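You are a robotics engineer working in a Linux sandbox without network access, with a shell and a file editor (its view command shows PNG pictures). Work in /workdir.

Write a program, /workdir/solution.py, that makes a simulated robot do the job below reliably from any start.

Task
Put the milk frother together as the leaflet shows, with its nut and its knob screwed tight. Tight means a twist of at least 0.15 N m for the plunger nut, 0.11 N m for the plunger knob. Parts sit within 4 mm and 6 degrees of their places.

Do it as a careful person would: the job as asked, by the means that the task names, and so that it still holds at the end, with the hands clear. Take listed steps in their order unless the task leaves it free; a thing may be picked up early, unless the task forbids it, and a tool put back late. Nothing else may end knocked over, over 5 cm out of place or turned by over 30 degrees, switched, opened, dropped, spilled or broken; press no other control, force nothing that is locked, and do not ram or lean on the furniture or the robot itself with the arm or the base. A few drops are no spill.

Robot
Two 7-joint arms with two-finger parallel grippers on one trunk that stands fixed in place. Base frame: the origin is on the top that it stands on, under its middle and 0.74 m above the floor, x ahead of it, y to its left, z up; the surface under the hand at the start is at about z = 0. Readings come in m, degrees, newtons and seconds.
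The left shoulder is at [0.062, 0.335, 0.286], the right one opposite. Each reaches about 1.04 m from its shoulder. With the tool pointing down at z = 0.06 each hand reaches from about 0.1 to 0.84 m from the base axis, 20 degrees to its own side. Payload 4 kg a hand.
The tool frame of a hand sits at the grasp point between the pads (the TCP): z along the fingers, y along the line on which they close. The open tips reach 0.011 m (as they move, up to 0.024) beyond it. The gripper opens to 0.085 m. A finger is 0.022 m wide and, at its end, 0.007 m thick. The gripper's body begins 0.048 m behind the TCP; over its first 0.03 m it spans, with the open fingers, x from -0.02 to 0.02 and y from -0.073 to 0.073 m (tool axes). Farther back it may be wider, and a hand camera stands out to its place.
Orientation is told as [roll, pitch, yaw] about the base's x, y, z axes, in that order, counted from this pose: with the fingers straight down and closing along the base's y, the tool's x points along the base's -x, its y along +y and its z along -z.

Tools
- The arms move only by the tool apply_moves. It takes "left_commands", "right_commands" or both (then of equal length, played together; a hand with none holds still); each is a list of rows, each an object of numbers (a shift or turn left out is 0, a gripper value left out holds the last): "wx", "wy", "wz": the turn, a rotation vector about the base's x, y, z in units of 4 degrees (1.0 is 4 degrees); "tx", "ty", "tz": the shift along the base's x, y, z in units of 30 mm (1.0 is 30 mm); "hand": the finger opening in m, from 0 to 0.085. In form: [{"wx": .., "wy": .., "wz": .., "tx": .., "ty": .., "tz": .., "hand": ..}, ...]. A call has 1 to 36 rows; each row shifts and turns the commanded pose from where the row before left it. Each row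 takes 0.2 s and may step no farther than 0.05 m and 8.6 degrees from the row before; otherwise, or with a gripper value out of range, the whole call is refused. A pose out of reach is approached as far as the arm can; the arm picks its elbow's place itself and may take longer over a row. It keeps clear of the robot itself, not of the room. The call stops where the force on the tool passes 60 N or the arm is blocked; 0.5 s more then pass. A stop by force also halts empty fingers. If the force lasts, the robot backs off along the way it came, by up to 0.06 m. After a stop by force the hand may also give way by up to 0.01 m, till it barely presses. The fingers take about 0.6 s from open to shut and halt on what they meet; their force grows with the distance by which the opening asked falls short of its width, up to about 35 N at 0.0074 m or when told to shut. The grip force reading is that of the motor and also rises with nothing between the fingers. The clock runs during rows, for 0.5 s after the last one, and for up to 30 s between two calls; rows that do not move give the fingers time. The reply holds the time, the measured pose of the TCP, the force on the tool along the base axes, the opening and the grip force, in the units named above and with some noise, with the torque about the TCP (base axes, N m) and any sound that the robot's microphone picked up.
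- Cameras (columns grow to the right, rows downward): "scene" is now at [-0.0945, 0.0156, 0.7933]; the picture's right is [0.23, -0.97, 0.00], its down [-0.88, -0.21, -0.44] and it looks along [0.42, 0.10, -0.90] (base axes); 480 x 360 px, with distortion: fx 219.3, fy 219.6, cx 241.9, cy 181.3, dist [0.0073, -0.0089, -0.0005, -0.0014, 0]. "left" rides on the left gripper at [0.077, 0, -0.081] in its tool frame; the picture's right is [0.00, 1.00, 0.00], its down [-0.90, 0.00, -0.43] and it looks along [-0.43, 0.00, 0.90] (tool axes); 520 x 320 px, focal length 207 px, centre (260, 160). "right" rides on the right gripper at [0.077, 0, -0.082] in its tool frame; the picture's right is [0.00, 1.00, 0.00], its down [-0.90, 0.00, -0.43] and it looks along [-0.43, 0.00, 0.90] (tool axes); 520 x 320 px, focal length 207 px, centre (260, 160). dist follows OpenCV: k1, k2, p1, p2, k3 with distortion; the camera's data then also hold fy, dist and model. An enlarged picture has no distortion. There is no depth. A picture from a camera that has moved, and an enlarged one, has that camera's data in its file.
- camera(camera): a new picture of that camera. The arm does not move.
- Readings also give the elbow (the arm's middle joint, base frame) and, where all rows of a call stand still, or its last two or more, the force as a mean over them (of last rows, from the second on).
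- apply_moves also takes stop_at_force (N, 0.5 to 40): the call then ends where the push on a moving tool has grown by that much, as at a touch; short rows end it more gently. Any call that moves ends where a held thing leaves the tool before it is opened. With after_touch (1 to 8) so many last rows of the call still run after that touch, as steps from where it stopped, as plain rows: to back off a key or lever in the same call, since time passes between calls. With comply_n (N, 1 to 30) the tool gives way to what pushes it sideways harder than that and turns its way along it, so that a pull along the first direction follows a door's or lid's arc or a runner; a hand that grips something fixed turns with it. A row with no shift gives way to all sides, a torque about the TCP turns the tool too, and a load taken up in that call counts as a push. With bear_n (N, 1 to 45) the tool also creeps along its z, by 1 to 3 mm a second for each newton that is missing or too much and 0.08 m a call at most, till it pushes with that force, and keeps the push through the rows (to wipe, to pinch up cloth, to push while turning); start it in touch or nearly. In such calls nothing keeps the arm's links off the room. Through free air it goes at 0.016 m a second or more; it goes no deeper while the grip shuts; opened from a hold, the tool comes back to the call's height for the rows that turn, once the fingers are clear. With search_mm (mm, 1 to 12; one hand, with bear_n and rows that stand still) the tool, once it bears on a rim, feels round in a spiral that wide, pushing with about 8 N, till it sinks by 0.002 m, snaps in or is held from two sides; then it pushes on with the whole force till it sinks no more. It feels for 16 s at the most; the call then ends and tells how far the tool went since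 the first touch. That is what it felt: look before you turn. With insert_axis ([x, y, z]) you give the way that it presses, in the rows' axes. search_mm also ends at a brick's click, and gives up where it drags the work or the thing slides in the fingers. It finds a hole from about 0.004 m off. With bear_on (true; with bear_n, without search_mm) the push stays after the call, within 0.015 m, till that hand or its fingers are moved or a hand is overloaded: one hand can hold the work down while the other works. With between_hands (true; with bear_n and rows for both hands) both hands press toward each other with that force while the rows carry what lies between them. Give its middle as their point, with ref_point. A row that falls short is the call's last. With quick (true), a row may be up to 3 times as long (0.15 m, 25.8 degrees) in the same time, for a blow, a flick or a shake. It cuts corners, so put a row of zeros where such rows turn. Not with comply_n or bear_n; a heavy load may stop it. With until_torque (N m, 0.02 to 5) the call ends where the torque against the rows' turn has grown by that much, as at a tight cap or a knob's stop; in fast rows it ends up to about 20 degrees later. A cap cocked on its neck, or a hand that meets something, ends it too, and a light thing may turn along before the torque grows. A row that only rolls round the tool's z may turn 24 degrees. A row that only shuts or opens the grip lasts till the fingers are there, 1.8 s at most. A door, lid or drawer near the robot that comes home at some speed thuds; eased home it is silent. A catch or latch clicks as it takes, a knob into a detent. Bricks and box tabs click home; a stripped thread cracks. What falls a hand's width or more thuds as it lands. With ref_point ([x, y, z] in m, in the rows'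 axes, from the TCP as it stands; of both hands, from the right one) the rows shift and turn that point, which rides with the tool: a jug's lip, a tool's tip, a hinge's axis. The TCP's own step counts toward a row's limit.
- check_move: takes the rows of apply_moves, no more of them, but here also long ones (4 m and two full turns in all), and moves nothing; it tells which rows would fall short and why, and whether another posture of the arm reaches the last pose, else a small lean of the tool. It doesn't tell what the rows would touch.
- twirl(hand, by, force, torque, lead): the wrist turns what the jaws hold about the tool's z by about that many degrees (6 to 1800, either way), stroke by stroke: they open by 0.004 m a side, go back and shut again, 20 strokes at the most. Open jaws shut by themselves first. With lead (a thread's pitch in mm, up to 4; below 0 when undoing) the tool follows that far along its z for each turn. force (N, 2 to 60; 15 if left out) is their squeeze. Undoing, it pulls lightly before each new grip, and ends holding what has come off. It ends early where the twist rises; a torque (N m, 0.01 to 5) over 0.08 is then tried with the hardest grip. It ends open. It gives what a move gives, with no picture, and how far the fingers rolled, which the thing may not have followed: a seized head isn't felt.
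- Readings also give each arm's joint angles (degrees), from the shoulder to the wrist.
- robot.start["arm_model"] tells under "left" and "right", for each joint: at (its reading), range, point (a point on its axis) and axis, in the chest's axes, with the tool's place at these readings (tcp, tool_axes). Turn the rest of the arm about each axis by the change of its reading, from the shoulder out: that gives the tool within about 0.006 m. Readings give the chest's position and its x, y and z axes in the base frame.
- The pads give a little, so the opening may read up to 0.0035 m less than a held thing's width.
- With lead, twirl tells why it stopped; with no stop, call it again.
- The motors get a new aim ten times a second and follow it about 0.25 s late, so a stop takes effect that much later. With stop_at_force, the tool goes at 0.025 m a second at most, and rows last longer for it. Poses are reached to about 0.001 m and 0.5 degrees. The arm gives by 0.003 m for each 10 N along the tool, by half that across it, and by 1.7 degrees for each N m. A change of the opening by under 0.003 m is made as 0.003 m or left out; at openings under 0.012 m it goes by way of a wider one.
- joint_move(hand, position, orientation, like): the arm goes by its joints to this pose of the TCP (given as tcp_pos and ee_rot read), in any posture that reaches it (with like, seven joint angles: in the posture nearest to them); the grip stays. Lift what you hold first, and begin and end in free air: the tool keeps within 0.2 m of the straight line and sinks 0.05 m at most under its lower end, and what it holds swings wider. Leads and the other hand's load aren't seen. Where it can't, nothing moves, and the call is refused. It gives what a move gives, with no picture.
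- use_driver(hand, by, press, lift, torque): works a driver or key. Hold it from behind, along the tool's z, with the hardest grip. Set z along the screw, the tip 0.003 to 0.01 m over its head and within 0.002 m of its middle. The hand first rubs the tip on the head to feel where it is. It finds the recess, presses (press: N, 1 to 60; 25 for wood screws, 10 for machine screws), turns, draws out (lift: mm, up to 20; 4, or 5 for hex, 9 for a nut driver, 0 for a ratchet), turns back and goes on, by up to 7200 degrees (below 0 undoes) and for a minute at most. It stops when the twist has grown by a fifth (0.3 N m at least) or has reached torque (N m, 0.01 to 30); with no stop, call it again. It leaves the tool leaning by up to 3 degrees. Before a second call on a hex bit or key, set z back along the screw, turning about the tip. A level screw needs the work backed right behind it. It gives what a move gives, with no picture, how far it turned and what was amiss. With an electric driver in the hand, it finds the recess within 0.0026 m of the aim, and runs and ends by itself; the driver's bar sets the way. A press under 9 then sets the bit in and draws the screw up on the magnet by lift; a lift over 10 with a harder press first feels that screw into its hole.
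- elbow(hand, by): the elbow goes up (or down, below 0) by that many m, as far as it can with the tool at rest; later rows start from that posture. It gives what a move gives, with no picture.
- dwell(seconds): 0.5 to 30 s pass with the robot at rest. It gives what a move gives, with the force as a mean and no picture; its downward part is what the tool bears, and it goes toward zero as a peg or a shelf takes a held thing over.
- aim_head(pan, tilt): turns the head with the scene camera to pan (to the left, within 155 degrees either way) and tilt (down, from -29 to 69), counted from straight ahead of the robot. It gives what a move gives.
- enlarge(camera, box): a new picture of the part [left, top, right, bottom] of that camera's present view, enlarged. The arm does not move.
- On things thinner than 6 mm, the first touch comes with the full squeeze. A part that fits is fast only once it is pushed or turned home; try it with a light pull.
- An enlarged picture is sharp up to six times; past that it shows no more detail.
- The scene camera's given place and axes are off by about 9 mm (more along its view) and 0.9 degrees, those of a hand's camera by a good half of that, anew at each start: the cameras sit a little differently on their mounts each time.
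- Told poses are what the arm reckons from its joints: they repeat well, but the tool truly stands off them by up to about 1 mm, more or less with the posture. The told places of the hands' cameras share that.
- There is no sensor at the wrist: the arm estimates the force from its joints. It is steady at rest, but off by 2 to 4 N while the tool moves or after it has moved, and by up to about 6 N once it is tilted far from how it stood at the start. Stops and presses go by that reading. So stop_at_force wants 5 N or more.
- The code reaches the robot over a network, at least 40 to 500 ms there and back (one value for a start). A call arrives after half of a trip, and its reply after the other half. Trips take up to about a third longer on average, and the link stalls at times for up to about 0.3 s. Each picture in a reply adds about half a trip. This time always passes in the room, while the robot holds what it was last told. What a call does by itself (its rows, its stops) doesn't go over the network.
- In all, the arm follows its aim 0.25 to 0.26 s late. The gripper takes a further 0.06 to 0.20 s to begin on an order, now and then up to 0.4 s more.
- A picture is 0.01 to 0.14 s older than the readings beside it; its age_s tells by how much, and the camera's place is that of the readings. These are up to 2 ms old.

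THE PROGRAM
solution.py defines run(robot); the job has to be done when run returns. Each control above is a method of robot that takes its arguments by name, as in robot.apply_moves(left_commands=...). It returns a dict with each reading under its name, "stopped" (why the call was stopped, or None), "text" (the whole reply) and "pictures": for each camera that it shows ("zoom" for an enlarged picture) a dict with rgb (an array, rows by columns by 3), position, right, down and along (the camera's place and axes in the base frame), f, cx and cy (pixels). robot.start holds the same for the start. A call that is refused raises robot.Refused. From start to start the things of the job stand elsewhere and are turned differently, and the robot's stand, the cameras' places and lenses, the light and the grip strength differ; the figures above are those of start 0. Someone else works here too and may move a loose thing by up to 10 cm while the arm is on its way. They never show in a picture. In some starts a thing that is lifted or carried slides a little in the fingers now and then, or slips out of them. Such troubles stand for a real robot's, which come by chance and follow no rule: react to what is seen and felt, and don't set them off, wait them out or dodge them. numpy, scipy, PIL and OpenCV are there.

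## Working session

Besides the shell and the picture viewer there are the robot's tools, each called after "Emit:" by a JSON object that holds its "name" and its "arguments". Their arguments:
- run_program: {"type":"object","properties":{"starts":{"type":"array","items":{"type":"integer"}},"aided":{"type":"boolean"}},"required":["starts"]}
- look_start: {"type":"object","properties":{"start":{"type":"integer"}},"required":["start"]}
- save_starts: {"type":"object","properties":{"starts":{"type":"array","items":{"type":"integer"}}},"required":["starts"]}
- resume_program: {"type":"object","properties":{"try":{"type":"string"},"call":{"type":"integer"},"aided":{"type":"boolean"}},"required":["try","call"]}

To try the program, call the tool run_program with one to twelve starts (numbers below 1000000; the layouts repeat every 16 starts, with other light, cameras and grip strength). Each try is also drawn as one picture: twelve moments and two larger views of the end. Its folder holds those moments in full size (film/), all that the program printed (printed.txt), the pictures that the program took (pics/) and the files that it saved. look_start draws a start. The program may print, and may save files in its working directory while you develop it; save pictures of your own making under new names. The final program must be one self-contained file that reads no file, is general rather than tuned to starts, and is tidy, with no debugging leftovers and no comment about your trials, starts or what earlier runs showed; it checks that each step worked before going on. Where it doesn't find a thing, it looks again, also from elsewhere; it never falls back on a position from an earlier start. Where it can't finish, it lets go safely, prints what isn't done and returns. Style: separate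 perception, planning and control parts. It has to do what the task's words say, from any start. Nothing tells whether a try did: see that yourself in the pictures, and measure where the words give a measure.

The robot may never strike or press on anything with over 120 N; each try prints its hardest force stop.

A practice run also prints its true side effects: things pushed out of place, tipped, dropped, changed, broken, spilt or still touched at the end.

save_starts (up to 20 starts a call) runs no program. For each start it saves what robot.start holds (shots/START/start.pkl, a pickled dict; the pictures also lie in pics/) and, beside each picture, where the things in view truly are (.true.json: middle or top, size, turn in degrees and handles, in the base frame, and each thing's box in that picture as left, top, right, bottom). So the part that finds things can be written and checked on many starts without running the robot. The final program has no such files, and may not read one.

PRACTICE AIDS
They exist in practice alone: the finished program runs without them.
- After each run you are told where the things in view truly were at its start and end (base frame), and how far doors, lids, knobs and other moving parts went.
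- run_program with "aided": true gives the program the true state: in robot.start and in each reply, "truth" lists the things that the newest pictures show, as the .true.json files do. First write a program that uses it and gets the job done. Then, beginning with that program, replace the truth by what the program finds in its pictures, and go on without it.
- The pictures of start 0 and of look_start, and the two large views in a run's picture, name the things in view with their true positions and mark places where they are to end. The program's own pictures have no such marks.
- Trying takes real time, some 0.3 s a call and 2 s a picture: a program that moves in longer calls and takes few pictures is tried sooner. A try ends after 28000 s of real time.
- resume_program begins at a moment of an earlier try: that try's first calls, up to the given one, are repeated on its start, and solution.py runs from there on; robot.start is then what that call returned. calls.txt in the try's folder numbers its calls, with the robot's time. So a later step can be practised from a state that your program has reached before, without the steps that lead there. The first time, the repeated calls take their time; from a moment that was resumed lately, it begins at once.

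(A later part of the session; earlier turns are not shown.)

Emit:
{"name": "run_program", "arguments": {"starts": [32,48,58,61,70,84,80,90,93,71,75,78], "aided": true}}

```text
start 32: the program ran to its end; ended at 1031 s after 605 calls; force stops 0; side effects: none; picture: runs/033_start32/film.png
truly, at the start (base frame, m): frother jug middle [0.329, 0.206, 0.063], turned -135.0 degrees; plunger middle [0.379, 0.293, 0.085], turned 24.0 degrees; coarse sieve middle [0.483, 0.313, 0.016], turned -135.0 degrees; fine sieve middle [0.393, 0.421, 0.016], turned -129.0 degrees; sieve spacer middle [0.528, 0.252, 0.008], turned -124.0 degrees; frother lid middle [0.182, 0.036, 0.024], turned 24.0 degrees; plunger nut middle [0.411, 0.156, 0.013], turned -89.0 degrees; plunger knob middle [0.078, 0.059, 0.013], turned -72.0 degrees; frother leaflet middle [0.523, 0.076, 0.133], turned -134.0 degrees; green board middle [0.315, 0.219, 0.005], turned -135.0 degrees
truly, at the end (base frame, m): frother jug middle [0.33, 0.205, 0.063], turned -141.0 degrees; plunger middle [0.318, 0.22, 0.089], turned -141.0 degrees; coarse sieve middle [0.319, 0.22, 0.023], turned 101.0 degrees; fine sieve middle [0.318, 0.22, 0.045], turned 70.0 degrees; sieve spacer middle [0.319, 0.221, 0.034], turned 27.0 degrees; frother lid middle [0.319, 0.22, 0.121], turned 48.0 degrees; plunger nut middle [0.318, 0.22, 0.058], turned -123.0 degrees; plunger knob middle [0.318, 0.22, 0.166], turned -162.0 degrees; green board middle [0.315, 0.219, 0.005], turned -135.0 degrees; frother leaflet middle [0.523, 0.076, 0.133], turned -134.0 degrees
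Trying to put the spacer on the rod: the hand missed the spacer
Trying to put the spacer on the rod: the left arm was stopped: stopped in row 11 (left hand): the held thing left the tool; the commanded pose is now the measured one
Trying to put the lid on: the right arm was stopped: stopped in row 11 (right hand): the held thing left the tool; the commanded pose is now the measured one
The frother is put together.
calls 605 time 1031.1 cpu 65 MB 397

start 48: the program ran to its end; ended at 995 s after 574 calls; force stops 0; side effects: none; picture: runs/033_start48/film.png
truly, at the start (base frame, m): frother jug middle [0.329, 0.206, 0.063], turned -135.0 degrees; plunger middle [0.379, 0.293, 0.085], turned 24.0 degrees; coarse sieve middle [0.483, 0.313, 0.016], turned -135.0 degrees; fine sieve middle [0.393, 0.421, 0.016], turned -129.0 degrees; sieve spacer middle [0.528, 0.252, 0.008], turned -124.0 degrees; frother lid middle [0.182, 0.036, 0.024], turned 24.0 degrees; plunger nut middle [0.411, 0.156, 0.013], turned -89.0 degrees; plunger knob middle [0.078, 0.059, 0.013], turned -72.0 degrees; frother leaflet middle [0.523, 0.076, 0.133], turned -134.0 degrees; green board middle [0.315, 0.219, 0.005], turned -135.0 degrees
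truly, at the end (base frame, m): frother jug middle [0.324, 0.208, 0.063], turned -142.0 degrees; plunger middle [0.313, 0.225, 0.089], turned -125.0 degrees; coarse sieve middle [0.312, 0.224, 0.023], turned 99.0 degrees; fine sieve middle [0.313, 0.225, 0.045], turned 143.0 degrees; sieve spacer middle [0.313, 0.225, 0.034], turned 175.0 degrees; frother lid middle [0.312, 0.224, 0.121], turned 47.0 degrees; plunger nut middle [0.313, 0.225, 0.058], turned -106.0 degrees; plunger knob middle [0.313, 0.225, 0.166], turned 139.0 degrees; green board middle [0.315, 0.22, 0.005], turned -135.0 degrees; frother leaflet middle [0.523, 0.076, 0.133], turned -134.0 degrees
The frother is put together.
calls 573 time 994.9 cpu 61 MB 390

start 58: the program ran to its end; ended at 997 s after 576 calls; force stops 0; side effects: none; picture: runs/033_start58/film.png
truly, at the start (base frame, m): frother jug middle [0.303, 0.175, 0.063], turned 85.0 degrees; plunger middle [0.419, 0.25, 0.085], turned -135.0 degrees; coarse sieve middle [0.483, 0.313, 0.016], turned -135.0 degrees; fine sieve middle [0.409, 0.387, 0.016], turned -135.0 degrees; sieve spacer middle [0.578, 0.41, 0.006], turned -152.0 degrees; frother lid middle [0.178, 0.013, 0.021], turned 38.0 degrees; plunger nut middle [0.077, 0.062, 0.007], turned 102.0 degrees; plunger knob middle [0.129, 0.124, 0.023], turned 31.0 degrees; frother leaflet middle [0.536, 0.042, 0.133], turned -131.0 degrees; green board middle [0.315, 0.219, 0.005], turned -135.0 degrees
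truly, at the end (base frame, m): frother jug middle [0.308, 0.185, 0.063], turned 71.0 degrees; plunger middle [0.328, 0.179, 0.089], turned 179.0 degrees; coarse sieve middle [0.328, 0.179, 0.023], turned 179.0 degrees; fine sieve middle [0.328, 0.179, 0.045], turned -153.0 degrees; sieve spacer middle [0.328, 0.179, 0.034], turned 136.0 degrees; frother lid middle [0.328, 0.179, 0.121], turned -36.0 degrees; plunger knob middle [0.328, 0.179, 0.166], turned 134.0 degrees; green board middle [0.316, 0.22, 0.005], turned -135.0 degrees; frother leaflet middle [0.536, 0.042, 0.133], turned -131.0 degrees
Trying to put the nut on the rod: the hand missed the nut
The frother is put together.
calls 576 time 996.5 cpu 64 MB 406

start 61: the program ran to its end; ended at 1120 s after 550 calls; force stops 0; side effects: none; picture: runs/033_start61/film.png
truly, at the start (base frame, m): frother jug middle [0.287, 0.178, 0.063], turned -90.0 degrees; plunger middle [0.32, 0.273, 0.085], turned -90.0 degrees; coarse sieve middle [0.35, 0.365, 0.016], turned -59.0 degrees; fine sieve middle [0.22, 0.334, 0.016], turned 180.0 degrees; frother lid middle [0.296, 0.066, 0.024], turned -73.0 degrees; plunger nut middle [0.222, -0.017, 0.017], turned 88.0 degrees; plunger knob middle [0.433, 0.071, 0.014], turned 48.0 degrees; frother leaflet middle [0.532, 0.197, 0.133], turned -85.0 degrees; green board middle [0.268, 0.178, 0.005], turned -90.0 degrees
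truly, at the end (base frame, m): frother jug middle [0.282, 0.15, 0.063], turned -148.0 degrees; plunger middle [0.274, 0.166, 0.089], turned 52.0 degrees; coarse sieve middle [0.274, 0.166, 0.023], turned 138.0 degrees; frother lid middle [0.273, 0.166, 0.121], turned -107.0 degrees; plunger knob middle [0.274, 0.166, 0.166], turned -8.0 degrees; green board middle [0.268, 0.178, 0.005], turned -90.0 degrees; frother leaflet middle [0.532, 0.197, 0.133], turned -85.0 degrees
The frother is put together.
calls 550 time 1119.6 cpu 59 MB 387

start 70: the program ran to its end; ended at 1215 s after 625 calls; force stops 0; side effects: none; picture: runs/033_start70/film.png
truly, at the start (base frame, m): frother jug middle [0.271, 0.176, 0.063], turned -77.0 degrees; plunger middle [0.32, 0.273, 0.085], turned -90.0 degrees; coarse sieve middle [0.354, 0.382, 0.016], turned 93.0 degrees; fine sieve middle [0.185, 0.39, 0.016], turned -14.0 degrees; sieve spacer middle [0.236, 0.466, 0.006], turned -40.0 degrees; frother lid middle [0.316, 0.043, 0.024], turned -90.0 degrees; plunger nut middle [0.241, 0.009, 0.017], turned -153.0 degrees; plunger knob middle [0.194, -0.094, 0.013], turned -97.0 degrees; frother leaflet middle [0.515, 0.189, 0.133], turned -91.0 degrees; green board middle [0.268, 0.178, 0.005], turned -90.0 degrees
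truly, at the end (base frame, m): frother jug middle [0.276, 0.171, 0.063], turned -90.0 degrees; plunger middle [0.259, 0.17, 0.089], turned -163.0 degrees; coarse sieve middle [0.259, 0.17, 0.023], turned -7.0 degrees; frother lid middle [0.258, 0.17, 0.121], turned -74.0 degrees; plunger knob middle [0.259, 0.17, 0.166], turned 44.0 degrees; green board middle [0.268, 0.178, 0.005], turned -90.0 degrees; frother leaflet middle [0.515, 0.189, 0.133], turned -91.0 degrees
Trying to find the parts: the left camera did not get a good view of the jug
The frother is put together.
calls 625 time 1214.7 cpu 65 MB 429

start 84: the program ran to its end; ended at 262 s after 123 calls; force stops 0; side effects: none; picture: runs/033_start84/film.png
truly, at the start (base frame, m): frother jug middle [0.329, 0.135, 0.063], turned -135.0 degrees; plunger middle [0.419, 0.179, 0.085], turned -135.0 degrees; coarse sieve middle [0.483, 0.243, 0.016], turned -135.0 degrees; fine sieve middle [0.437, 0.322, 0.016], turned 56.0 degrees; sieve spacer middle [0.365, 0.294, 0.016], turned 131.0 degrees; frother lid middle [0.275, 0.032, 0.024], turned -101.0 degrees; plunger nut middle [0.24, -0.062, 0.017], turned -123.0 degrees; plunger knob middle [0.137, -0.082, 0.013], turned 140.0 degrees; frother leaflet middle [0.514, -0.048, 0.133], turned -141.0 degrees; green board middle [0.315, 0.148, 0.005], turned -135.0 degrees
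truly, at the end (base frame, m): frother jug middle [0.329, 0.135, 0.063], turned -135.0 degrees; plunger middle [0.316, 0.149, 0.089], turned 85.0 degrees; coarse sieve middle [0.483, 0.243, 0.016], turned -135.0 degrees; fine sieve middle [0.437, 0.326, 0.016], turned 56.0 degrees; sieve spacer middle [0.365, 0.294, 0.016], turned 131.0 degrees; frother lid middle [0.275, 0.032, 0.024], turned -101.0 degrees; plunger nut middle [0.24, -0.062, 0.017], turned -123.0 degrees; plunger knob middle [0.137, -0.082, 0.013], turned 140.0 degrees; green board middle [0.315, 0.148, 0.005], turned -135.0 degrees; frother leaflet middle [0.514, -0.048, 0.133], turned -141.0 degrees
Trying to put the plunger into the jug: toppled on purpose
Trying to put the plunger into the jug: the plunger is not in the hand as it should be
Traceback (most recent call last):
  File "solution.py", line 2285, in run
    _run(robot)
    ~~~~^^^^^^^
  File "solution.py", line 2091, in run
    while steps and job.attempt(*steps[0]):
                    ~~~~~~~~~~~^^^^^^^^^^^
  File "solution.py", line 2369, in _stopping_attempt
    raise RuntimeError('enough')
RuntimeError: enough

calls 123 time 261.2 cpu 36 MB 471

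start 80: the program ran to its end; ended at 1030 s after 584 calls; force stops 0; side effects: none; picture: runs/033_start80/film.png
truly, at the start (base frame, m): frother jug middle [0.329, 0.206, 0.063], turned -135.0 degrees; plunger middle [0.379, 0.293, 0.085], turned 24.0 degrees; coarse sieve middle [0.483, 0.313, 0.016], turned -135.0 degrees; fine sieve middle [0.393, 0.421, 0.016], turned -129.0 degrees; sieve spacer middle [0.528, 0.252, 0.008], turned -124.0 degrees; frother lid middle [0.182, 0.036, 0.024], turned 24.0 degrees; plunger nut middle [0.411, 0.156, 0.013], turned -89.0 degrees; plunger knob middle [0.078, 0.059, 0.013], turned -72.0 degrees; frother leaflet middle [0.523, 0.076, 0.133], turned -134.0 degrees; green board middle [0.315, 0.219, 0.005], turned -135.0 degrees
truly, at the end (base frame, m): frother jug middle [0.333, 0.205, 0.063], turned -155.0 degrees; plunger middle [0.326, 0.224, 0.089], turned -101.0 degrees; coarse sieve middle [0.326, 0.223, 0.023], turned 109.0 degrees; fine sieve middle [0.326, 0.223, 0.045], turned 75.0 degrees; sieve spacer middle [0.326, 0.223, 0.034], turned 19.0 degrees; frother lid middle [0.326, 0.223, 0.121], turned -40.0 degrees; plunger nut middle [0.326, 0.224, 0.058], turned -106.0 degrees; plunger knob middle [0.326, 0.224, 0.166], turned -165.0 degrees; green board middle [0.316, 0.219, 0.005], turned -135.0 degrees; frother leaflet middle [0.523, 0.076, 0.133], turned -134.0 degrees
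Trying to screw the nut tight: the left arm was stopped: stopped in row 7 (left hand): the held thing left the tool; the commanded pose is now the measured one
The frother is put together.
calls 584 time 1030.3 cpu 72 MB 358

start 90: the program ran to its end; ended at 969 s after 566 calls; force stops 0; side effects: none; picture: runs/033_start90/film.png
truly, at the start (base frame, m): frother jug middle [0.303, 0.175, 0.063], turned 85.0 degrees; plunger middle [0.419, 0.25, 0.085], turned -135.0 degrees; coarse sieve middle [0.483, 0.313, 0.016], turned -135.0 degrees; fine sieve middle [0.409, 0.387, 0.016], turned -135.0 degrees; sieve spacer middle [0.578, 0.41, 0.006], turned -152.0 degrees; frother lid middle [0.178, 0.013, 0.021], turned 38.0 degrees; plunger nut middle [0.077, 0.062, 0.007], turned 102.0 degrees; plunger knob middle [0.129, 0.124, 0.023], turned 31.0 degrees; frother leaflet middle [0.536, 0.042, 0.133], turned -131.0 degrees; green board middle [0.315, 0.219, 0.005], turned -135.0 degrees
truly, at the end (base frame, m): frother jug middle [0.302, 0.187, 0.063], turned 69.0 degrees; plunger middle [0.319, 0.181, 0.089], turned -161.0 degrees; coarse sieve middle [0.319, 0.182, 0.023], turned -176.0 degrees; fine sieve middle [0.32, 0.181, 0.045], turned 168.0 degrees; sieve spacer middle [0.32, 0.181, 0.034], turned 172.0 degrees; frother lid middle [0.32, 0.181, 0.121], turned -52.0 degrees; plunger knob middle [0.319, 0.181, 0.166], turned 132.0 degrees; green board middle [0.316, 0.22, 0.005], turned -135.0 degrees; frother leaflet middle [0.536, 0.042, 0.133], turned -131.0 degrees
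Trying to put the spacer on the rod: the left arm was stopped: stopped (left hand): the held thing left the tool; the commanded pose is now the measured one
Trying to screw the nut tight: the left arm was stopped: stopped in row 5 (left hand): the held thing left the tool; the commanded pose is now the measured one
The frother is put together.
calls 566 time 969.4 cpu 69 MB 429

start 93: the program ran to its end; ended at 1103 s after 551 calls; force stops 0; side effects: none; picture: runs/033_start93/film.png
truly, at the start (base frame, m): frother jug middle [0.287, 0.178, 0.063], turned -90.0 degrees; plunger middle [0.32, 0.273, 0.085], turned -90.0 degrees; coarse sieve middle [0.35, 0.365, 0.016], turned -59.0 degrees; fine sieve middle [0.22, 0.334, 0.016], turned 180.0 degrees; frother lid middle [0.296, 0.066, 0.024], turned -73.0 degrees; plunger nut middle [0.222, -0.017, 0.017], turned 88.0 degrees; plunger knob middle [0.433, 0.071, 0.014], turned 48.0 degrees; frother leaflet middle [0.532, 0.197, 0.133], turned -85.0 degrees; green board middle [0.268, 0.178, 0.005], turned -90.0 degrees
truly, at the end (base frame, m): frother jug middle [0.287, 0.179, 0.063], turned -96.0 degrees; plunger middle [0.269, 0.182, 0.089], turned 157.0 degrees; coarse sieve middle [0.269, 0.182, 0.023], turned -126.0 degrees; frother lid middle [0.268, 0.182, 0.121], turned -58.0 degrees; plunger knob middle [0.269, 0.182, 0.166], turned -135.0 degrees; green board middle [0.268, 0.178, 0.005], turned -90.0 degrees; frother leaflet middle [0.532, 0.197, 0.133], turned -85.0 degrees
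Trying to put the fine sieve on the rod: the right arm was stopped: stopped in row 7 (right hand): the held thing left the tool; the commanded pose is now the measured one
The frother is put together.
calls 551 time 1103.2 cpu 64 MB 422

start 71: the program ran to its end; ended at 1120 s after 679 calls; force stops 0; side effects: none; picture: runs/033_start71/film.png
truly, at the start (base frame, m): frother jug middle [0.223, 0.015, 0.063], turned -70.0 degrees; plunger middle [0.27, 0.123, 0.085], turned -90.0 degrees; coarse sieve middle [0.27, 0.213, 0.016], turned -90.0 degrees; fine sieve middle [0.151, 0.26, 0.015], turned 77.0 degrees; sieve spacer middle [0.134, 0.172, 0.016], turned -17.0 degrees; frother lid middle [0.252, -0.185, 0.024], turned 34.0 degrees; plunger nut middle [0.198, -0.075, 0.017], turned 85.0 degrees; plunger knob middle [0.134, -0.169, 0.023], turned 83.0 degrees; frother leaflet middle [0.486, 0.051, 0.133], turned -87.0 degrees; green board middle [0.218, 0.028, 0.005], turned -90.0 degrees
truly, at the end (base frame, m): frother jug middle [0.221, 0.012, 0.063], turned -76.0 degrees; plunger middle [0.203, 0.006, 0.089], turned 82.0 degrees; coarse sieve middle [0.202, 0.006, 0.023], turned 112.0 degrees; frother lid middle [0.202, 0.006, 0.121], turned 59.0 degrees; plunger knob middle [0.203, 0.006, 0.166], turned 111.0 degrees; green board middle [0.218, 0.028, 0.005], turned -90.0 degrees; frother leaflet middle [0.486, 0.051, 0.133], turned -87.0 degrees; purple t-shirt middle [0.416, -0.724, 0.027], its own corners (two of the hem, then the upper outer ends) [[0.385, -0.741, 0.005], [0.413, -0.745, 0.001], [0.477, -0.813, 0.001], [0.394, -0.628, 0.002]], the middle of its top edge [0.461, -0.712, 0.003], 22% lying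 open
Trying to put the fine sieve on the rod: the hand missed the fine sieve
Trying to screw the nut tight: the nut does not get tight
The frother is put together.
calls 679 time 1119.7 cpu 69 MB 380

start 75: the program ran to its end; ended at 1037 s after 638 calls; force stops 0; side effects: none; picture: runs/033_start75/film.png
truly, at the start (base frame, m): frother jug middle [0.259, 0.206, 0.063], turned 23.0 degrees; plunger middle [0.32, 0.323, 0.085], turned -90.0 degrees; coarse sieve middle [0.32, 0.413, 0.016], turned -90.0 degrees; fine sieve middle [0.211, 0.384, 0.016], turned -177.0 degrees; sieve spacer middle [0.39, 0.404, 0.006], turned 21.0 degrees; frother lid middle [0.328, 0.046, 0.024], turned 167.0 degrees; plunger nut middle [0.237, -0.01, 0.013], turned -91.0 degrees; plunger knob middle [0.211, 0.06, 0.023], turned 9.0 degrees; frother leaflet middle [0.533, 0.264, 0.133], turned -86.0 degrees; green board middle [0.268, 0.228, 0.005], turned -90.0 degrees
truly, at the end (base frame, m): frother jug middle [0.259, 0.207, 0.063], turned 23.0 degrees; plunger middle [0.267, 0.189, 0.089], turned 116.0 degrees; coarse sieve middle [0.267, 0.189, 0.023], turned 161.0 degrees; fine sieve middle [0.267, 0.189, 0.045], turned 93.0 degrees; sieve spacer middle [0.267, 0.189, 0.034], turned -102.0 degrees; frother lid middle [0.266, 0.188, 0.121], turned 167.0 degrees; plunger knob middle [0.211, 0.06, 0.023], turned 9.0 degrees
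Trying to put the spacer on the rod: the jug is not in view
Trying to put the lid on: the lid is not in its place
Trying to put the lid on: the lid is nowhere to be seen
Trying to put the lid on: the lid is nowhere to be seen
Trying to put the lid on: the lid is nowhere to be seen
Trying to put the lid on: the lid is nowhere to be seen
Trying to put the lid on: the lid is nowhere to be seen
Not done: put the lid on; screw the knob on tight
calls 637 time 1037.2 cpu 110 MB 403

start 78: the program ran to its end; ended at 1290 s after 608 calls; force stops 0; side effects: none; picture: runs/033_start78/film.png
truly, at the start (base frame, m): frother jug middle [0.32, 0.142, 0.063], turned 169.0 degrees; plunger middle [0.425, 0.258, 0.085], turned -35.0 degrees; coarse sieve middle [0.488, 0.368, 0.006], turned -140.0 degrees; fine sieve middle [0.336, 0.289, 0.016], turned 71.0 degrees; sieve spacer middle [0.15, -0.018, 0.016], turned -168.0 degrees; frother lid middle [0.244, 0.015, 0.024], turned -126.0 degrees; plunger nut middle [0.212, -0.067, 0.017], turned -168.0 degrees; plunger knob middle [0.156, 0.04, 0.023], turned 50.0 degrees; frother leaflet middle [0.515, -0.015, 0.133], turned -143.0 degrees; green board middle [0.284, 0.153, 0.005], turned -126.0 degrees
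truly, at the end (base frame, m): frother jug middle [0.309, 0.16, 0.063], turned 140.0 degrees; plunger middle [0.321, 0.175, 0.089], turned -132.0 degrees; coarse sieve middle [0.321, 0.175, 0.023], turned 94.0 degrees; fine sieve middle [0.321, 0.176, 0.045], turned -30.0 degrees; frother lid middle [0.322, 0.174, 0.121], turned 173.0 degrees; plunger knob middle [0.321, 0.175, 0.166], turned 164.0 degrees; green board middle [0.285, 0.154, 0.005], turned -126.0 degrees; frother leaflet middle [0.515, -0.015, 0.133], turned -143.0 degrees
Trying to put the plunger into the jug: the left arm was stopped: stopped (left hand): the held thing left the tool; the commanded pose is now the measured one
Trying to put the plunger into the jug: the left arm was stopped: stopped in row 7 (left hand): the held thing left the tool; the commanded pose is now the measured one
Trying to put the coarse sieve on the rod: the hand missed the coarse sieve
Trying to put the plunger back into the jug: the left arm was stopped: stopped in row 7 (left hand): the held thing left the tool; the commanded pose is now the measured one
The frother is put together.
calls 608 time 1289.8 cpu 77 MB 414
```

```bash
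cd /workdir; grep -h " rim .*errors \[" runs/033*/trace.txt -H | sed 's/runs.033_//; s/trace.txt://' | cut -c1-220; python dev/tight.py '033*' | cut -c1-260
```

```text
start32/  22   33.0         rim [314.2 220.4 115. ] share 0.72 errors [-3.192 -1.418  1.845  0.119 -0.062  0.802  0.032 -0.005  0.   ] truth centre [0.329, 0.206, 0.063] yaw -135.0
start32/  38   62.5         rim [315.2 218.5 115. ] share 0.88 errors [ 1.883 -2.782  1.422  0.161  0.063  0.074  0.039  0.001  0.   ] truth centre [0.329, 0.206, 0.063] yaw -135.0
start48/  25   35.0         rim [315.6 218.7 115. ] share 0.34 errors [ 6.544 -2.209 -6.1    0.11   0.145  0.412  0.073  0.051  0.   ] truth centre [0.329, 0.206, 0.063] yaw -135.0
start48/  41   64.2         rim [313.9 219.7 115. ] share 0.42 errors [-2.787  2.133  3.864  0.101 -0.206 -0.434  0.087  0.171  0.   ] truth centre [0.329, 0.206, 0.063] yaw -135.0
start58/  22   32.9         rim [321.1 174.  115. ] share 0.65 errors [ 3.211 -0.001 -5.969  0.007 -0.342  0.311  0.135  0.012  0.   ] truth centre [0.303, 0.175, 0.063] yaw 85.0
start58/  38   60.7         rim [321.4 171.7 115. ] share 0.54 errors [-5.423  3.602 14.18   0.072  0.371  0.303  0.095 -0.096  0.   ] truth centre [0.303, 0.175, 0.063] yaw 85.0
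start61/  22   40.5         rim [267.9 178.2 115. ] share 0.62 errors [ 3.901  2.295  1.152  0.351 -0.04   0.164 -0.046  0.     0.   ] truth centre [0.287, 0.178, 0.063] yaw -90.0
start61/  38   72.4         rim [267.9 176.9 115. ] share 0.28 errors [ 2.281 -1.74  -0.627 -0.03   0.074 -0.09   0.188  0.031  0.   ] truth centre [0.287, 0.178, 0.063] yaw -90.0
start70/  22   35.0         rim [250.2 172.2 115. ] share 0.10 errors [-0.65   1.147 -6.944 -0.186  0.416 -0.205  0.776 -0.355  0.   ] truth centre [0.271, 0.176, 0.063] yaw -77.0
start70/  37   63.3         rim [250.2 172.  115. ] share 0.12 errors [-0.915  1.127 -6.865 -0.171  0.549 -0.437  0.67  -0.324  0.   ] truth centre [0.271, 0.176, 0.063] yaw -77.0
start70/  52   91.7         rim [250.  172.2 115. ] share 0.11 errors [-0.644  1.172 -7.057 -0.182  0.303 -0.085  0.768 -0.302  0.   ] truth centre [0.271, 0.176, 0.063] yaw -77.0
start70/  67  120.0         rim [250.2 172.3 115. ] share 0.12 errors [-0.892  1.628 -6.392 -0.007  0.479 -0.279  0.771 -0.354  0.   ] truth centre [0.271, 0.176, 0.063] yaw -77.0
start70/  95  163.3         rim [250.3 171.9 115. ] share 0.12 errors [-0.928  1.738 -6.579  0.004  0.485 -0.304  0.664 -0.367  0.   ] truth centre [0.271, 0.176, 0.063] yaw -77.0
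start70/ 110  191.7         rim [250.2 172.  115. ] share 0.16 errors [-0.688  0.949 -6.86  -0.181  0.286  0.14   0.674 -0.364  0.   ] truth centre [0.271, 0.176, 0.063] yaw -77.0
start70/ 126  222.2         rim [252.4 172.2 115. ] share 0.38 errors [ 3.916 -0.845 -9.873 -0.103 -0.289 -0.047  0.173  0.176  0.   ] truth centre [0.271, 0.176, 0.063] yaw -77.0
start71/  27   32.1         rim [204.2   8.8 115. ] share 0.68 errors [-1.809  2.436 -6.347  0.254  0.345 -0.087 -0.17   0.032  0.   ] truth centre [0.223, 0.015, 0.063] yaw -70.0
start71/  43   57.0         rim [204.3   8.7 115. ] share 0.57 errors [-4.852  0.637 -4.028 -0.454  0.509 -0.339 -0.01   0.037  0.   ] truth centre [0.223, 0.015, 0.063] yaw -70.0
start75/  25   30.3         rim [267.  188.2 115. ] share 0.20 errors [4.216 5.341 6.093 0.352 0.065 0.17  0.159 0.105 0.   ] truth centre [0.259, 0.206, 0.063] yaw 23.0
start75/  41   58.2         rim [265.3 188.3 115. ] share 0.18 errors [ 6.872 -1.123 10.039  0.177  0.196 -0.669  0.089 -0.002  0.   ] truth centre [0.259, 0.206, 0.063] yaw 23.0
start78/  22   40.4         rim [323.8 159.3 115. ] share 0.34 errors [-6.742  2.372 -1.102  0.194  0.077  0.093 -0.054 -0.059  0.   ] truth centre [0.32, 0.142, 0.063] yaw 169.0
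start78/  38   75.9         rim [323.3 160.8 115. ] share 0.28 errors [  6.889   2.61  -19.515   0.051  -0.563   0.51   -0.122   0.222   0.   ] truth centre [0.32, 0.142, 0.063] yaw 169.0
start80/  22   32.6         rim [315.  218.9 115. ] share 0.47 errors [ 2.235 -4.196 -3.344 -0.358 -0.722  0.303 -0.1   -0.     0.   ] truth centre [0.329, 0.206, 0.063] yaw -135.0
start80/  38   62.3         rim [315.7 219.  115. ] share 0.70 errors [-0.124 -0.165  4.703  0.349 -0.531  0.256  0.08   0.051  0.   ] truth centre [0.329, 0.206, 0.063] yaw -135.0
start84/  25   45.2         rim [315.2 149.1 115. ] share 0.34 errors [-0.213  2.717 -4.575  0.06  -0.556 -0.302  0.114  0.008  0.   ] truth centre [0.329, 0.135, 0.063] yaw -135.0
start84/  41   79.5         rim [314.2 147.7 115. ] share 0.54 errors [ 0.813 -3.186  7.682  0.175 -0.059 -0.461 -0.029  0.097  0.   ] truth centre [0.329, 0.135, 0.063] yaw -135.0
start90/  25   34.2         rim [321.7 171.7 115. ] share 0.53 errors [ 0.074  3.885  2.763 -0.275 -0.247  0.315 -0.004  0.048  0.   ] truth centre [0.303, 0.175, 0.063] yaw 85.0
start90/  41   61.2         rim [321.2 174.  115. ] share 0.47 errors [ 4.368  1.737  1.917 -0.321  0.383  0.141  0.01   0.136  0.   ] truth centre [0.303, 0.175, 0.063] yaw 85.0
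start93/  22   37.3         rim [267.7 177.7 115. ] share 0.55 errors [-4.224  1.367  8.755 -0.3    0.667  0.21   0.231 -0.01   0.   ] truth centre [0.287, 0.178, 0.063] yaw -90.0
start93/  38   69.3         rim [269.  177.2 115. ] share 0.37 errors [ 4.28  -2.69  -4.626  0.448  0.358 -0.091  0.023  0.147  0.   ] truth centre [0.287, 0.178, 0.063] yaw -90.0
033_start32 grip 20.6 nut rel 43 plunger 48 F 25 z -0.031  0/0 2/-1 27/-1 40/2 41/17 42/40 42/43 43/48 | knob rel 17 plunger 24 F 22 z 0.077  0/0 17/24
033_start48 grip 43.7 nut rel 34 plunger 52 F 24 z -0.031  0/0 2/0 23/3 33/18 33/28 34/52 | knob rel 11 plunger 34 F 20 z 0.077  0/0 11/34
033_start58 grip 27.6 nut rel 39 plunger 52 F 22 z -0.031  0/0 1/-1 23/2 34/16 38/35 39/52 | knob rel 0 plunger 30 F 22 z 0.077  0/0 0/30
033_start61 grip 42.7 nut rel 34 plunger 60 F 20 z -0.031  0/0 -1/-1 19/1 30/15 32/38 34/60 | knob rel 9 plunger 33 F 20 z 0.077  0/0 9/33
033_start70 grip 40.7 nut rel 38 plunger 50 F 22 z -0.031  0/0 1/-1 26/-1 35/15 36/31 38/50 | knob rel 14 plunger 18 F 29 z 0.077  0/0 14/18
033_start71 grip 20.7 nut rel 41 plunger 36 F 22 z -0.031  0/0 -1/-1 24/-1 37/5 37/7 39/7 38/13 39/36 41/36 | nut rel 2 plunger 56 F 24 z -0.031  0/0 0/9 0/31 1/33 3/33 2/56 | knob rel 16 plunger 23 F 22 z 0.077  0/0 16/23
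033_start75 grip 31.5 nut rel 36 plunger 51 F 24 z -0.031  0/0 1/-1 23/2 35/15 35/36 36/51
033_start78 grip 27.5 nut rel 40 plunger 82 F 24 z -0.031  0/0 2/-2 24/1 36/7 38/30 39/34 40/58 40/63 40/82 | knob rel 17 plunger 24 F 24 z 0.077  0/0 17/24
033_start80 grip 41.5 nut rel 38 plunger 47 F 24 z -0.031  0/0 2/-2 24/0 33/16 37/34 38/47 | knob rel 14 plunger 26 F 24 z 0.077  0/0 14/26
033_start84 grip 41.7 
033_start90 grip 28.7 nut rel 38 plunger 55 F 21 z -0.031  0/0 -1/-1 21/2 33/11 36/33 38/55 | knob rel 15 plunger 23 F 21 z 0.077  0/0 15/23
033_start93 grip 44.3 nut rel 31 plunger 60 F 22 z -0.031  0/0 -1/-1 16/3 27/17 31/38 31/60 | knob rel 18 plunger 24 F 24 z 0.077  0/0 18/24
```

```bash
cd /workdir && cat dev/tr.sh; grep -n "TROUBLE\|> attempt" runs/033_start75/trace.txt | cut -c1-150 | head -40
```

```text
#!/bin/bash
# dev/tr.sh RUN FROM TO [pattern]: compact view of a trace
awk -v a=${2:-0} -v b=${3:-99999} '$1>=a && $1<=b' runs/$1/trace.txt | grep -vE "leads|> (glance|check_grasp|see_grasp|see_rod|see_jug|see_from|tool_for|release|inspect|nut_gap|see_on)|< (see_rod|see_grasp|tool_for|see_jug|go_to|pick|see_from|inspect)" | grep -E "${4:-.}" | sed -E 's/ +/ /g; s/\[ /[/g; s/ \]/]/g; s/-> None //; s/stopped in row ([0-9]+) .*as the tool got/row \1 force/; s/\.([],\ ])/\1/g' | cut -c1-${W:-190}
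1:   0    0.0 > attempt find the parts .
61:  41   58.2 > attempt put the plunger into the jug .
121:  65  102.3 > attempt put the coarse sieve on the rod .
188:  92  144.0 > attempt put the spacer on the rod .
232: 108  171.6             TROUBLE the jug is not in view
233: 108  171.6           TROUBLE the jug is not in view
234: 108  171.6         TROUBLE the jug is not in view
235: 108  171.6       TROUBLE the jug is not in view
236: 108  171.6     TROUBLE the jug is not in view
326: 144  231.9 > attempt put the fine sieve on the rod .
402: 171  279.6 > attempt put the nut on the rod .
583: 241  384.9 > attempt screw the nut tight .
849: 385  668.7 > attempt put the plunger back into the jug .
934: 409  709.8 > attempt put the lid on .
1026: 442  753.9     TROUBLE the lid is not in its place
1199: 492  854.6         TROUBLE the lid is nowhere to be seen
1200: 492  854.6       TROUBLE the lid is nowhere to be seen
1201: 492  854.6     TROUBLE the lid is nowhere to be seen
1343: 528  898.5         TROUBLE the lid is nowhere to be seen
1344: 528  898.5       TROUBLE the lid is nowhere to be seen
1345: 528  898.5     TROUBLE the lid is nowhere to be seen
1487: 564  945.1         TROUBLE the lid is nowhere to be seen
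1488: 564  945.1       TROUBLE the lid is nowhere to be seen
1489: 564  945.1     TROUBLE the lid is nowhere to be seen
1632: 600  987.5         TROUBLE the lid is nowhere to be seen
1633: 600  987.5       TROUBLE the lid is nowhere to be seen
1634: 600  987.5     TROUBLE the lid is nowhere to be seen
1776: 636 1033.1         TROUBLE the lid is nowhere to be seen
1777: 636 1033.1       TROUBLE the lid is nowhere to be seen
1778: 636 1033.1     TROUBLE the lid is nowhere to be seen
```

```bash
cd /workdir && grep -h " rim \| standing lid" runs/033_start75/trace.txt | cut -c1-170 | head -40; dev/tr.sh 033_start75 100 112; dev/tr.sh 033_start75 420 445
```

```text
  25   30.3         rim [267.  188.2 115. ] share 0.20 errors [4.216 5.341 6.093 0.352 0.065 0.17  0.159 0.105 0.   ] truth centre [0.259, 0.206, 0.063] yaw 23.0
  41   58.2         rim [265.3 188.3 115. ] share 0.18 errors [ 6.872 -1.123 10.039  0.177  0.196 -0.669  0.089 -0.002  0.   ] truth centre [0.259, 0.206, 0.063] yaw 23.0
  56   86.8             rim [266.9 188.6 115. ] share 0.42 errors  truth centre [0.259, 0.206, 0.063] yaw 23.0
  79  125.9               rim [267.1 188.6 115. ] share 0.40 errors  truth centre [0.259, 0.206, 0.063] yaw 23.0
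 107  171.6               rim [267.4 187.9 115. ] share 0.17 errors  truth centre [0.259, 0.206, 0.063] yaw 23.0
 107  171.6               rim [267.6 187.8 115. ] share 0.19 errors  truth centre [0.259, 0.206, 0.063] yaw 23.0
 108  171.6               rim [267.3 188.2 115. ] share 0.14 errors  truth centre [0.259, 0.206, 0.063] yaw 23.0
 108  171.6               rim [423.3 112.8 105. ] share 0.00 errors  truth centre [0.259, 0.206, 0.063] yaw 23.0
 108  171.6               rim [411. 170. 105.] share 0.00 errors  truth centre [0.259, 0.206, 0.063] yaw 23.0
 108  171.6               rim [267.3 188.4 115. ] share 0.16 errors  truth centre [0.259, 0.206, 0.063] yaw 23.0
 131  213.9               rim [269.7 190.4 115. ] share 0.14 errors  truth centre [0.259, 0.206, 0.063] yaw 23.0
 131  213.9               rim [267.3 188.4 115. ] share 0.24 errors  truth centre [0.259, 0.206, 0.063] yaw 23.0
 158  261.4               rim [267.5 189.3 115. ] share 0.53 errors  truth centre [0.259, 0.206, 0.063] yaw 23.0
 169  279.6             rim [267.  188.6 115. ] share 0.72 errors  truth centre [0.259, 0.206, 0.063] yaw 23.0
 194  325.9               rim [266.6 187.8 115. ] share 0.66 errors  truth centre [0.259, 0.206, 0.063] yaw 23.0
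 244  391.3             rim [266.9 188.2 115. ] share 0.68 errors  truth centre [0.259, 0.206, 0.063] yaw 23.0
 400  694.2             rim [267.4 188.6 115. ] share 0.34 errors  truth centre [0.259, 0.207, 0.063] yaw 23.0
 425  734.5               standing lid [267.2 185.5 107. ] moved [-0.2 -3.1  0. ] score 0.28 truth centre [0.292, 0.141, 0.248] yaw 166.0
 425  734.5               standing lid [261.1 186.  107. ] moved [-0.3 -5.1 -0. ] score 0.27 truth centre [0.292, 0.141, 0.248] yaw 166.0
 425  734.5               standing lid [312.4 145.5 107. ] moved [-1.9  3.3 -0. ] score 0.18 truth centre [0.292, 0.141, 0.248] yaw 166.0
 425  734.5               rim [265.4 188.7 115. ] share 0.44 errors  truth centre [0.259, 0.207, 0.063] yaw 23.0
 438  751.6         standing lid [264.4 188.5 107. ] moved [-1.5 -0.7 -0. ] score 0.48 truth centre [0.266, 0.188, 0.121] yaw 167.0
 440  753.9             standing lid [264.1 188.5 107. ] moved [-1.3 -0.2 -0. ] score 0.51 truth centre [0.266, 0.188, 0.121] yaw 167.0
 442  753.9           standing lid [264.4 188.  107. ] moved [-1.8 -1.1  0. ] score 0.44 truth centre [0.266, 0.188, 0.121] yaw 167.0
 100 156.6 lying spacer [390.4 404.1 0] tilt 0.0 score 0.65 truth centre [0.39, 0.404, 0.006] yaw 21.0
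 100 156.6 < approach -> (left, Plan(left 4 [-13 9 0 110 -0 61 -152])) cpu 3.7
 100 156.6 > take left spacer [390.4 404.1 0] tilt 0.0 array(3, 4, 4)
 101 160.3  go left [390.4 404.1 41] tilt 180.0 | at [390.2 404.1 41.1] tilt 179.8 open 0.0377 grip 0.1 F [-1.2 0.7 0.7] Tz 0.11 q [-13 32 0 127 -1 21 -151]
 102 162.3  touch left 0.003 -> False | at [390.5 404.2 25.6] tilt 179.7 open 0.0377 grip 0.0 F [-0.3 1.8 -0.6] Tz 0.1 q [-12 34 1 127 -1 19 -151]
 103 163.6  grip left 0 | at [390.6 404.2 26.7] tilt 179.7 open 0.0177 grip 31.4 F [-0.8 1.1 -0.8] Tz 0.09 q [-12 34 1 127 -1 19 -151]
 104 167.5 * truth sieve spacer [0.39, 0.404, 0.218] 21.0 [0.018, 0.018, 0.011]
 104 167.5  go left [390.4 404.1 240] tilt 180.0 | at [390 404.1 239] tilt 179.7 open 0.0177 grip 30.7 F [-0.4 1.6 -2.1] Tz -0.13 q [-12 8 1 111 -0 60 -152]
 105 167.5 held spacer [390 403.9 213] tilt 0.5 in tool [0 -0.1 26] tilt 179.7 moved [0.1 0.1 0.7] score 0.65 truth centre [0.39, 0.404, 0.218] yaw 21.0
 105 167.5 > onto_rod left
 105 167.5 > start_on_rod left
 105 167.5 > go_to_jug spacer
 105 167.5 start fit the spacer Plan(left 7 [45 -2 0 116 0 67 -166])
 106 171.6 * truth sieve spacer [0.249, 0.138, 0.253] -24.0 [0.018, 0.018, 0.011]
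 106 171.6  swing left [249.9 137.6 273.7] tilt 179.7 | at [249.5 137.7 274.1] tilt 179.7 open 0.0177 grip 31.1 F [0.5 1 -0.6] Tz -0.21 q [43 -3 -2 116 -0 67 -165]
 107 171.6 rim [267.4 187.9 115] share 0.17 errors truth centre [0.259, 0.206, 0.063] yaw 23.0
 107 171.6 rim [267.6 187.8 115] share 0.19 errors truth centre [0.259, 0.206, 0.063] yaw 23.0
 108 171.6 rim [267.3 188.2 115] share 0.14 errors truth centre [0.259, 0.206, 0.063] yaw 23.0
 108 171.6 rim [423.3 112.8 105] share 0.00 errors truth centre [0.259, 0.206, 0.063] yaw 23.0
 108 171.6 rim [411 170 105] share 0.00 errors truth centre [0.259, 0.206, 0.063] yaw 23.0
 108 171.6 rim [267.3 188.4 115] share 0.16 errors truth centre [0.259, 0.206, 0.063] yaw 23.0
 108 171.6 TROUBLE the jug is not in view
 108 171.6 TROUBLE the jug is not in view
 108 171.6 TROUBLE the jug is not in view
 108 171.6 TROUBLE the jug is not in view
 108 171.6 TROUBLE the jug is not in view
 108 171.6 > let_go
 109 173.3  go left [249.5 137.7 274.1] tilt 179.7 | at [249.7 137.7 274] tilt 179.7 open 0.0177 grip 30.9 F [0.5 1 -0.5] Tz -0.21 q [43 -2 -2 116 -0 67 -165]
 109 173.3 > set_down
 109 173.3 start put the spacer down Plan(left 16 [-16 0 0 120 0 60 -169])
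 110 176.9 * truth sieve spacer [0.321, 0.407, 0.219] 41.0 [0.018, 0.018, 0.011]
 110 176.9  swing left [322.5 407.4 240] tilt 179.7 | at [322.2 407.6 239.7] tilt 179.5 open 0.0177 grip 30.7 F [-0.7 0 -0.2] Tz 0.05 q [10 -0 27 120 0 60 -169]
 111 179.0 * truth sieve spacer [0.321, 0.407, 0.056] 41.0 [0.018, 0.018, 0.011]
 111 179.0  go left [322.5 407.4 76] tilt 179.7 | at [321.7 407.4 76.5] tilt 179.5 open 0.0177 grip 30.7 F [-0.2 1.5 0.2] Tz 0.02 q [0 22 21 137 -19 24 -148]
 112 181.2 * truth sieve spacer [0.322, 0.407, 0.023] 41.0 [0.018, 0.018, 0.011]
 112 181.2  touch left 0.005 -> False | at [322.7 406.9 44.2] tilt 179.5 open 0.0177 grip 30.6 F [0 0.2 1.1] Tz 0.21 q [-5 28 15 138 -24 16 -143]
 420 726.3  grip right 0 | at [327.3 46.3 49.4] tilt 180.0 open 0.0239 grip 31.2 F [-0.2 0.6 1.6] Tz 0.11 q [56 40 3 102 -3 38 114]
 421 730.0 * truth frother lid [0.329, 0.047, 0.215] 166.0 [0.082, 0.082, 0.027]
 421 730.0  go right [327 46.6 240] tilt 180.0 | at [327.8 46.7 240.4] tilt 180.0 open 0.0239 grip 31.5 F [-0.7 0.2 -0.7] Tz 0.08 q [56 24 3 88 -1 68 112]
 422 730.0 held lid [327.8 47.7 199.9] tilt 0.0 in tool [0.3 1 40.5] tilt 180.0 moved [0.2 0.6 -1.1] score 0.54 truth centre [0.329, 0.047, 0.215] yaw 166.0
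 422 730.0 > onto_rod right
 422 730.0 > start_on_rod right
 422 730.0 > go_to_jug lid
 422 730.0 < rest left array(901, 4) -> Plan(left 2 [-15 -6 0 102 -0 84 -45]) cpu 0.1
 422 730.0 start make room Plan(left 2 [-15 -6 0 102 -0 84 -45])
 423 732.8  swing left [321 400 360] tilt 180.0 | at [320.3 400.3 359.7] tilt 179.9 open 0.0179 grip 0.2 F [0.3 -0.4 0] Tz -0.11 q [-12 -6 3 102 0 84 -45]
 423 732.8 start fit the lid Plan(right 1 [64 31 0 71 -0 78 102])
 424 734.5 * truth frother lid [0.292, 0.141, 0.247] 166.0 [0.082, 0.082, 0.027]
 424 734.5  swing right [291.2 141.1 274] tilt 180.0 | at [291.3 141.2 273.2] tilt 179.8 open 0.0239 grip 31.5 F [-1.2 -1.2 -0.3] Tz 0.19 q [64 31 1 70 -0 79 102]
 425 734.5 standing lid [267.2 185.5 107] moved [-0.2 -3.1 0] score 0.28 truth centre [0.292, 0.141, 0.248] yaw 166.0
 425 734.5 standing lid [261.1 186 107] moved [-0.3 -5.1 -0] score 0.27 truth centre [0.292, 0.141, 0.248] yaw 166.0
 425 734.5 standing lid [312.4 145.5 107] moved [-1.9 3.3 -0] score 0.18 truth centre [0.292, 0.141, 0.248] yaw 166.0
 425 734.5 rim [265.4 188.7 115] share 0.44 errors truth centre [0.259, 0.207, 0.063] yaw 23.0
 426 734.5 standing rod end [266 189.2 14] moved [0.5 0.5 0] score 0.76 truth centre [0.267, 0.189, 0.089] yaw 116.0
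 427 734.5 held lid [291.2 141.9 233.6] tilt 0.1 in tool [0.2 0.7 39.6] tilt 180.0 moved [0 -0.2 1] score 0.53 truth centre [0.292, 0.141, 0.248] yaw 166.0
 428 737.6 * truth frother lid [0.267, 0.189, 0.181] 167.0 [0.082, 0.082, 0.027]
 430 739.7  go right [266 188.4 206.6] tilt 180.0 | at [265.9 188.8 206.7] tilt 179.7 open 0.0239 grip 31.5 F [0.4 -0.3 -0.5] Tz 0.18 q [68 38 -0 70 0 72 97]
 431 742.4 * truth frother lid [0.266, 0.188, 0.169] 167.0 [0.082, 0.082, 0.027]
 431 742.4  touch right [266 188.4 194.6] tilt 180.0 -> False | at [265.4 188.4 195.3] tilt 179.8 open 0.0239 grip 31.0 F [-0.1 -0.4 1] Tz 0.07 q [68 39 -0 72 0 69 97]
 431 742.4 < start_on_rod -> [291.3 141.2 273.2] tilt 179.8 cpu 0.8
 432 744.6 * truth frother lid [0.267, 0.188, 0.134] 167.0 [0.082, 0.082, 0.027]
 432 744.6  touch right 0.005 -> False | at [265.5 187.5 159.7] tilt 179.9 open 0.0239 grip 31.2 F [0.1 -0.3 -1.2] Tz 0.15 q [68 41 -1 75 1 64 96]
 433 745.7  touch right 0.005 -> False | at [265.9 187.9 161.2] tilt 179.8 open 0.0239 grip 29.9 F [0.5 0.3 -0.8] Tz 0.04 q [68 40 -1 75 1 64 96]
 434 748.5 * truth frother lid [0.266, 0.188, 0.121] 167.0 [0.082, 0.082, 0.027]
 434 748.5 ! stopped: row 11 force | z 0.1465 F [0.9, 0.1, 1.4] []
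 434 748.5  touch right 0.002 -> True | at [265 188.4 146.5] tilt 179.9 open 0.0239 grip 31.1 F [0.9 0.1 1.4] Tz 0.12 q [68 42 -1 76 1 62 96]
 435 749.5  grip right 0.0359 | at [265 188.3 146.4] tilt 179.9 open 0.0359 grip 0.0 F [0.8 0.3 0.6] Tz 0.12 q [68 42 -1 76 1 62 96]
 436 751.6  go right [291.3 141.2 273.2] tilt 179.8 | at [290.7 140.8 273.4] tilt 179.8 open 0.0359 grip 0.1 F [0.8 -0.1 -1.3] Tz 0.12 q [62 31 -3 70 1 78 101]
 436 751.6 > in_place right lid
 437 751.6 standing rod end [265.9 189.1 14] moved [0.5 0.5 0] score 0.65 truth centre [0.267, 0.189, 0.089] yaw 116.0
 438 751.6 standing lid [264.4 188.5 107] moved [-1.5 -0.7 -0] score 0.48 truth centre [0.266, 0.188, 0.121] yaw 167.0
 438 751.6 < in_place -> False cpu 0.1
 438 751.6 > lose lid
 438 751.6 > peer
 438 751.6 start look into the jug Plan(right 1 [65 29 0 73 -0 77 85])
 439 753.9  swing right [275.7 136.5 274] tilt 180.0 | at [276.1 136.2 273.9] tilt 179.6 open 0.0359 grip 0.0 F [1.1 0.2 -0.2] Tz 0.07 q [65 29 0 74 0 77 85]
 440 753.9 standing lid [264.1 188.5 107] moved [-1.3 -0.2 -0] score 0.51 truth centre [0.266, 0.188, 0.121] yaw 167.0
 440 753.9 < peer -> right cpu 0.2
 440 753.9 > in_place right lid
 441 753.9 standing rod end [266.1 189.1 14] moved [2 0.7 -0] score 0.68 truth centre [0.267, 0.189, 0.089] yaw 116.0
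 442 753.9 standing lid [264.4 188 107] moved [-1.8 -1.1 0] score 0.44 truth centre [0.266, 0.188, 0.121] yaw 167.0
 442 753.9 < in_place -> False cpu 0.1
 442 753.9 TROUBLE the lid is not in its place
 442 753.9 > let_go
 442 753.9 < rest left array(34, 4) -> Plan(left 0 [-15 -6 0 102 -0 84 -45]) cpu 0.1
 442 753.9 start rest Plan(left 0 [-15 -6 0 102 -0 84 -45])
 443 756.1  go left [321 400 360] tilt 180.0 | at [320.5 399.9 359.7] tilt 179.7 open 0.0179 grip 0.0 F [0.5 -0.4 -0.2] Tz -0.11 q [-12 -6 3 102 0 84 -45]
 443 756.1  swing left [321 400 360] tilt 180.0 | at [320.5 399.9 359.7] tilt 179.7 open 0.0179 grip 0.0 F [0.5 -0.4 -0.2] Tz -0.11 q [-12 -6 3 102 0 84 -45]
 443 756.1 < rest right array(34, 4) -> Plan(right 1 [50 6 0 90 -0 84 70]) cpu 0.1
 443 756.1 start rest Plan(right 1 [50 6 0 90 -0 84 70])
 444 758.2  swing right [291.4 -54.1 360] tilt 180.0 | at [291.3 -54.3 360.1] tilt 179.9 open 0.0359 grip 0.1 F [-0.1 0.2 -1] Tz 0.17 q [51 6 2 90 -0 84 70]
 444 758.2 > fit lid .
 444 758.2 > pick lid (left, right)
 444 758.2 > approach lid (left, right)
```

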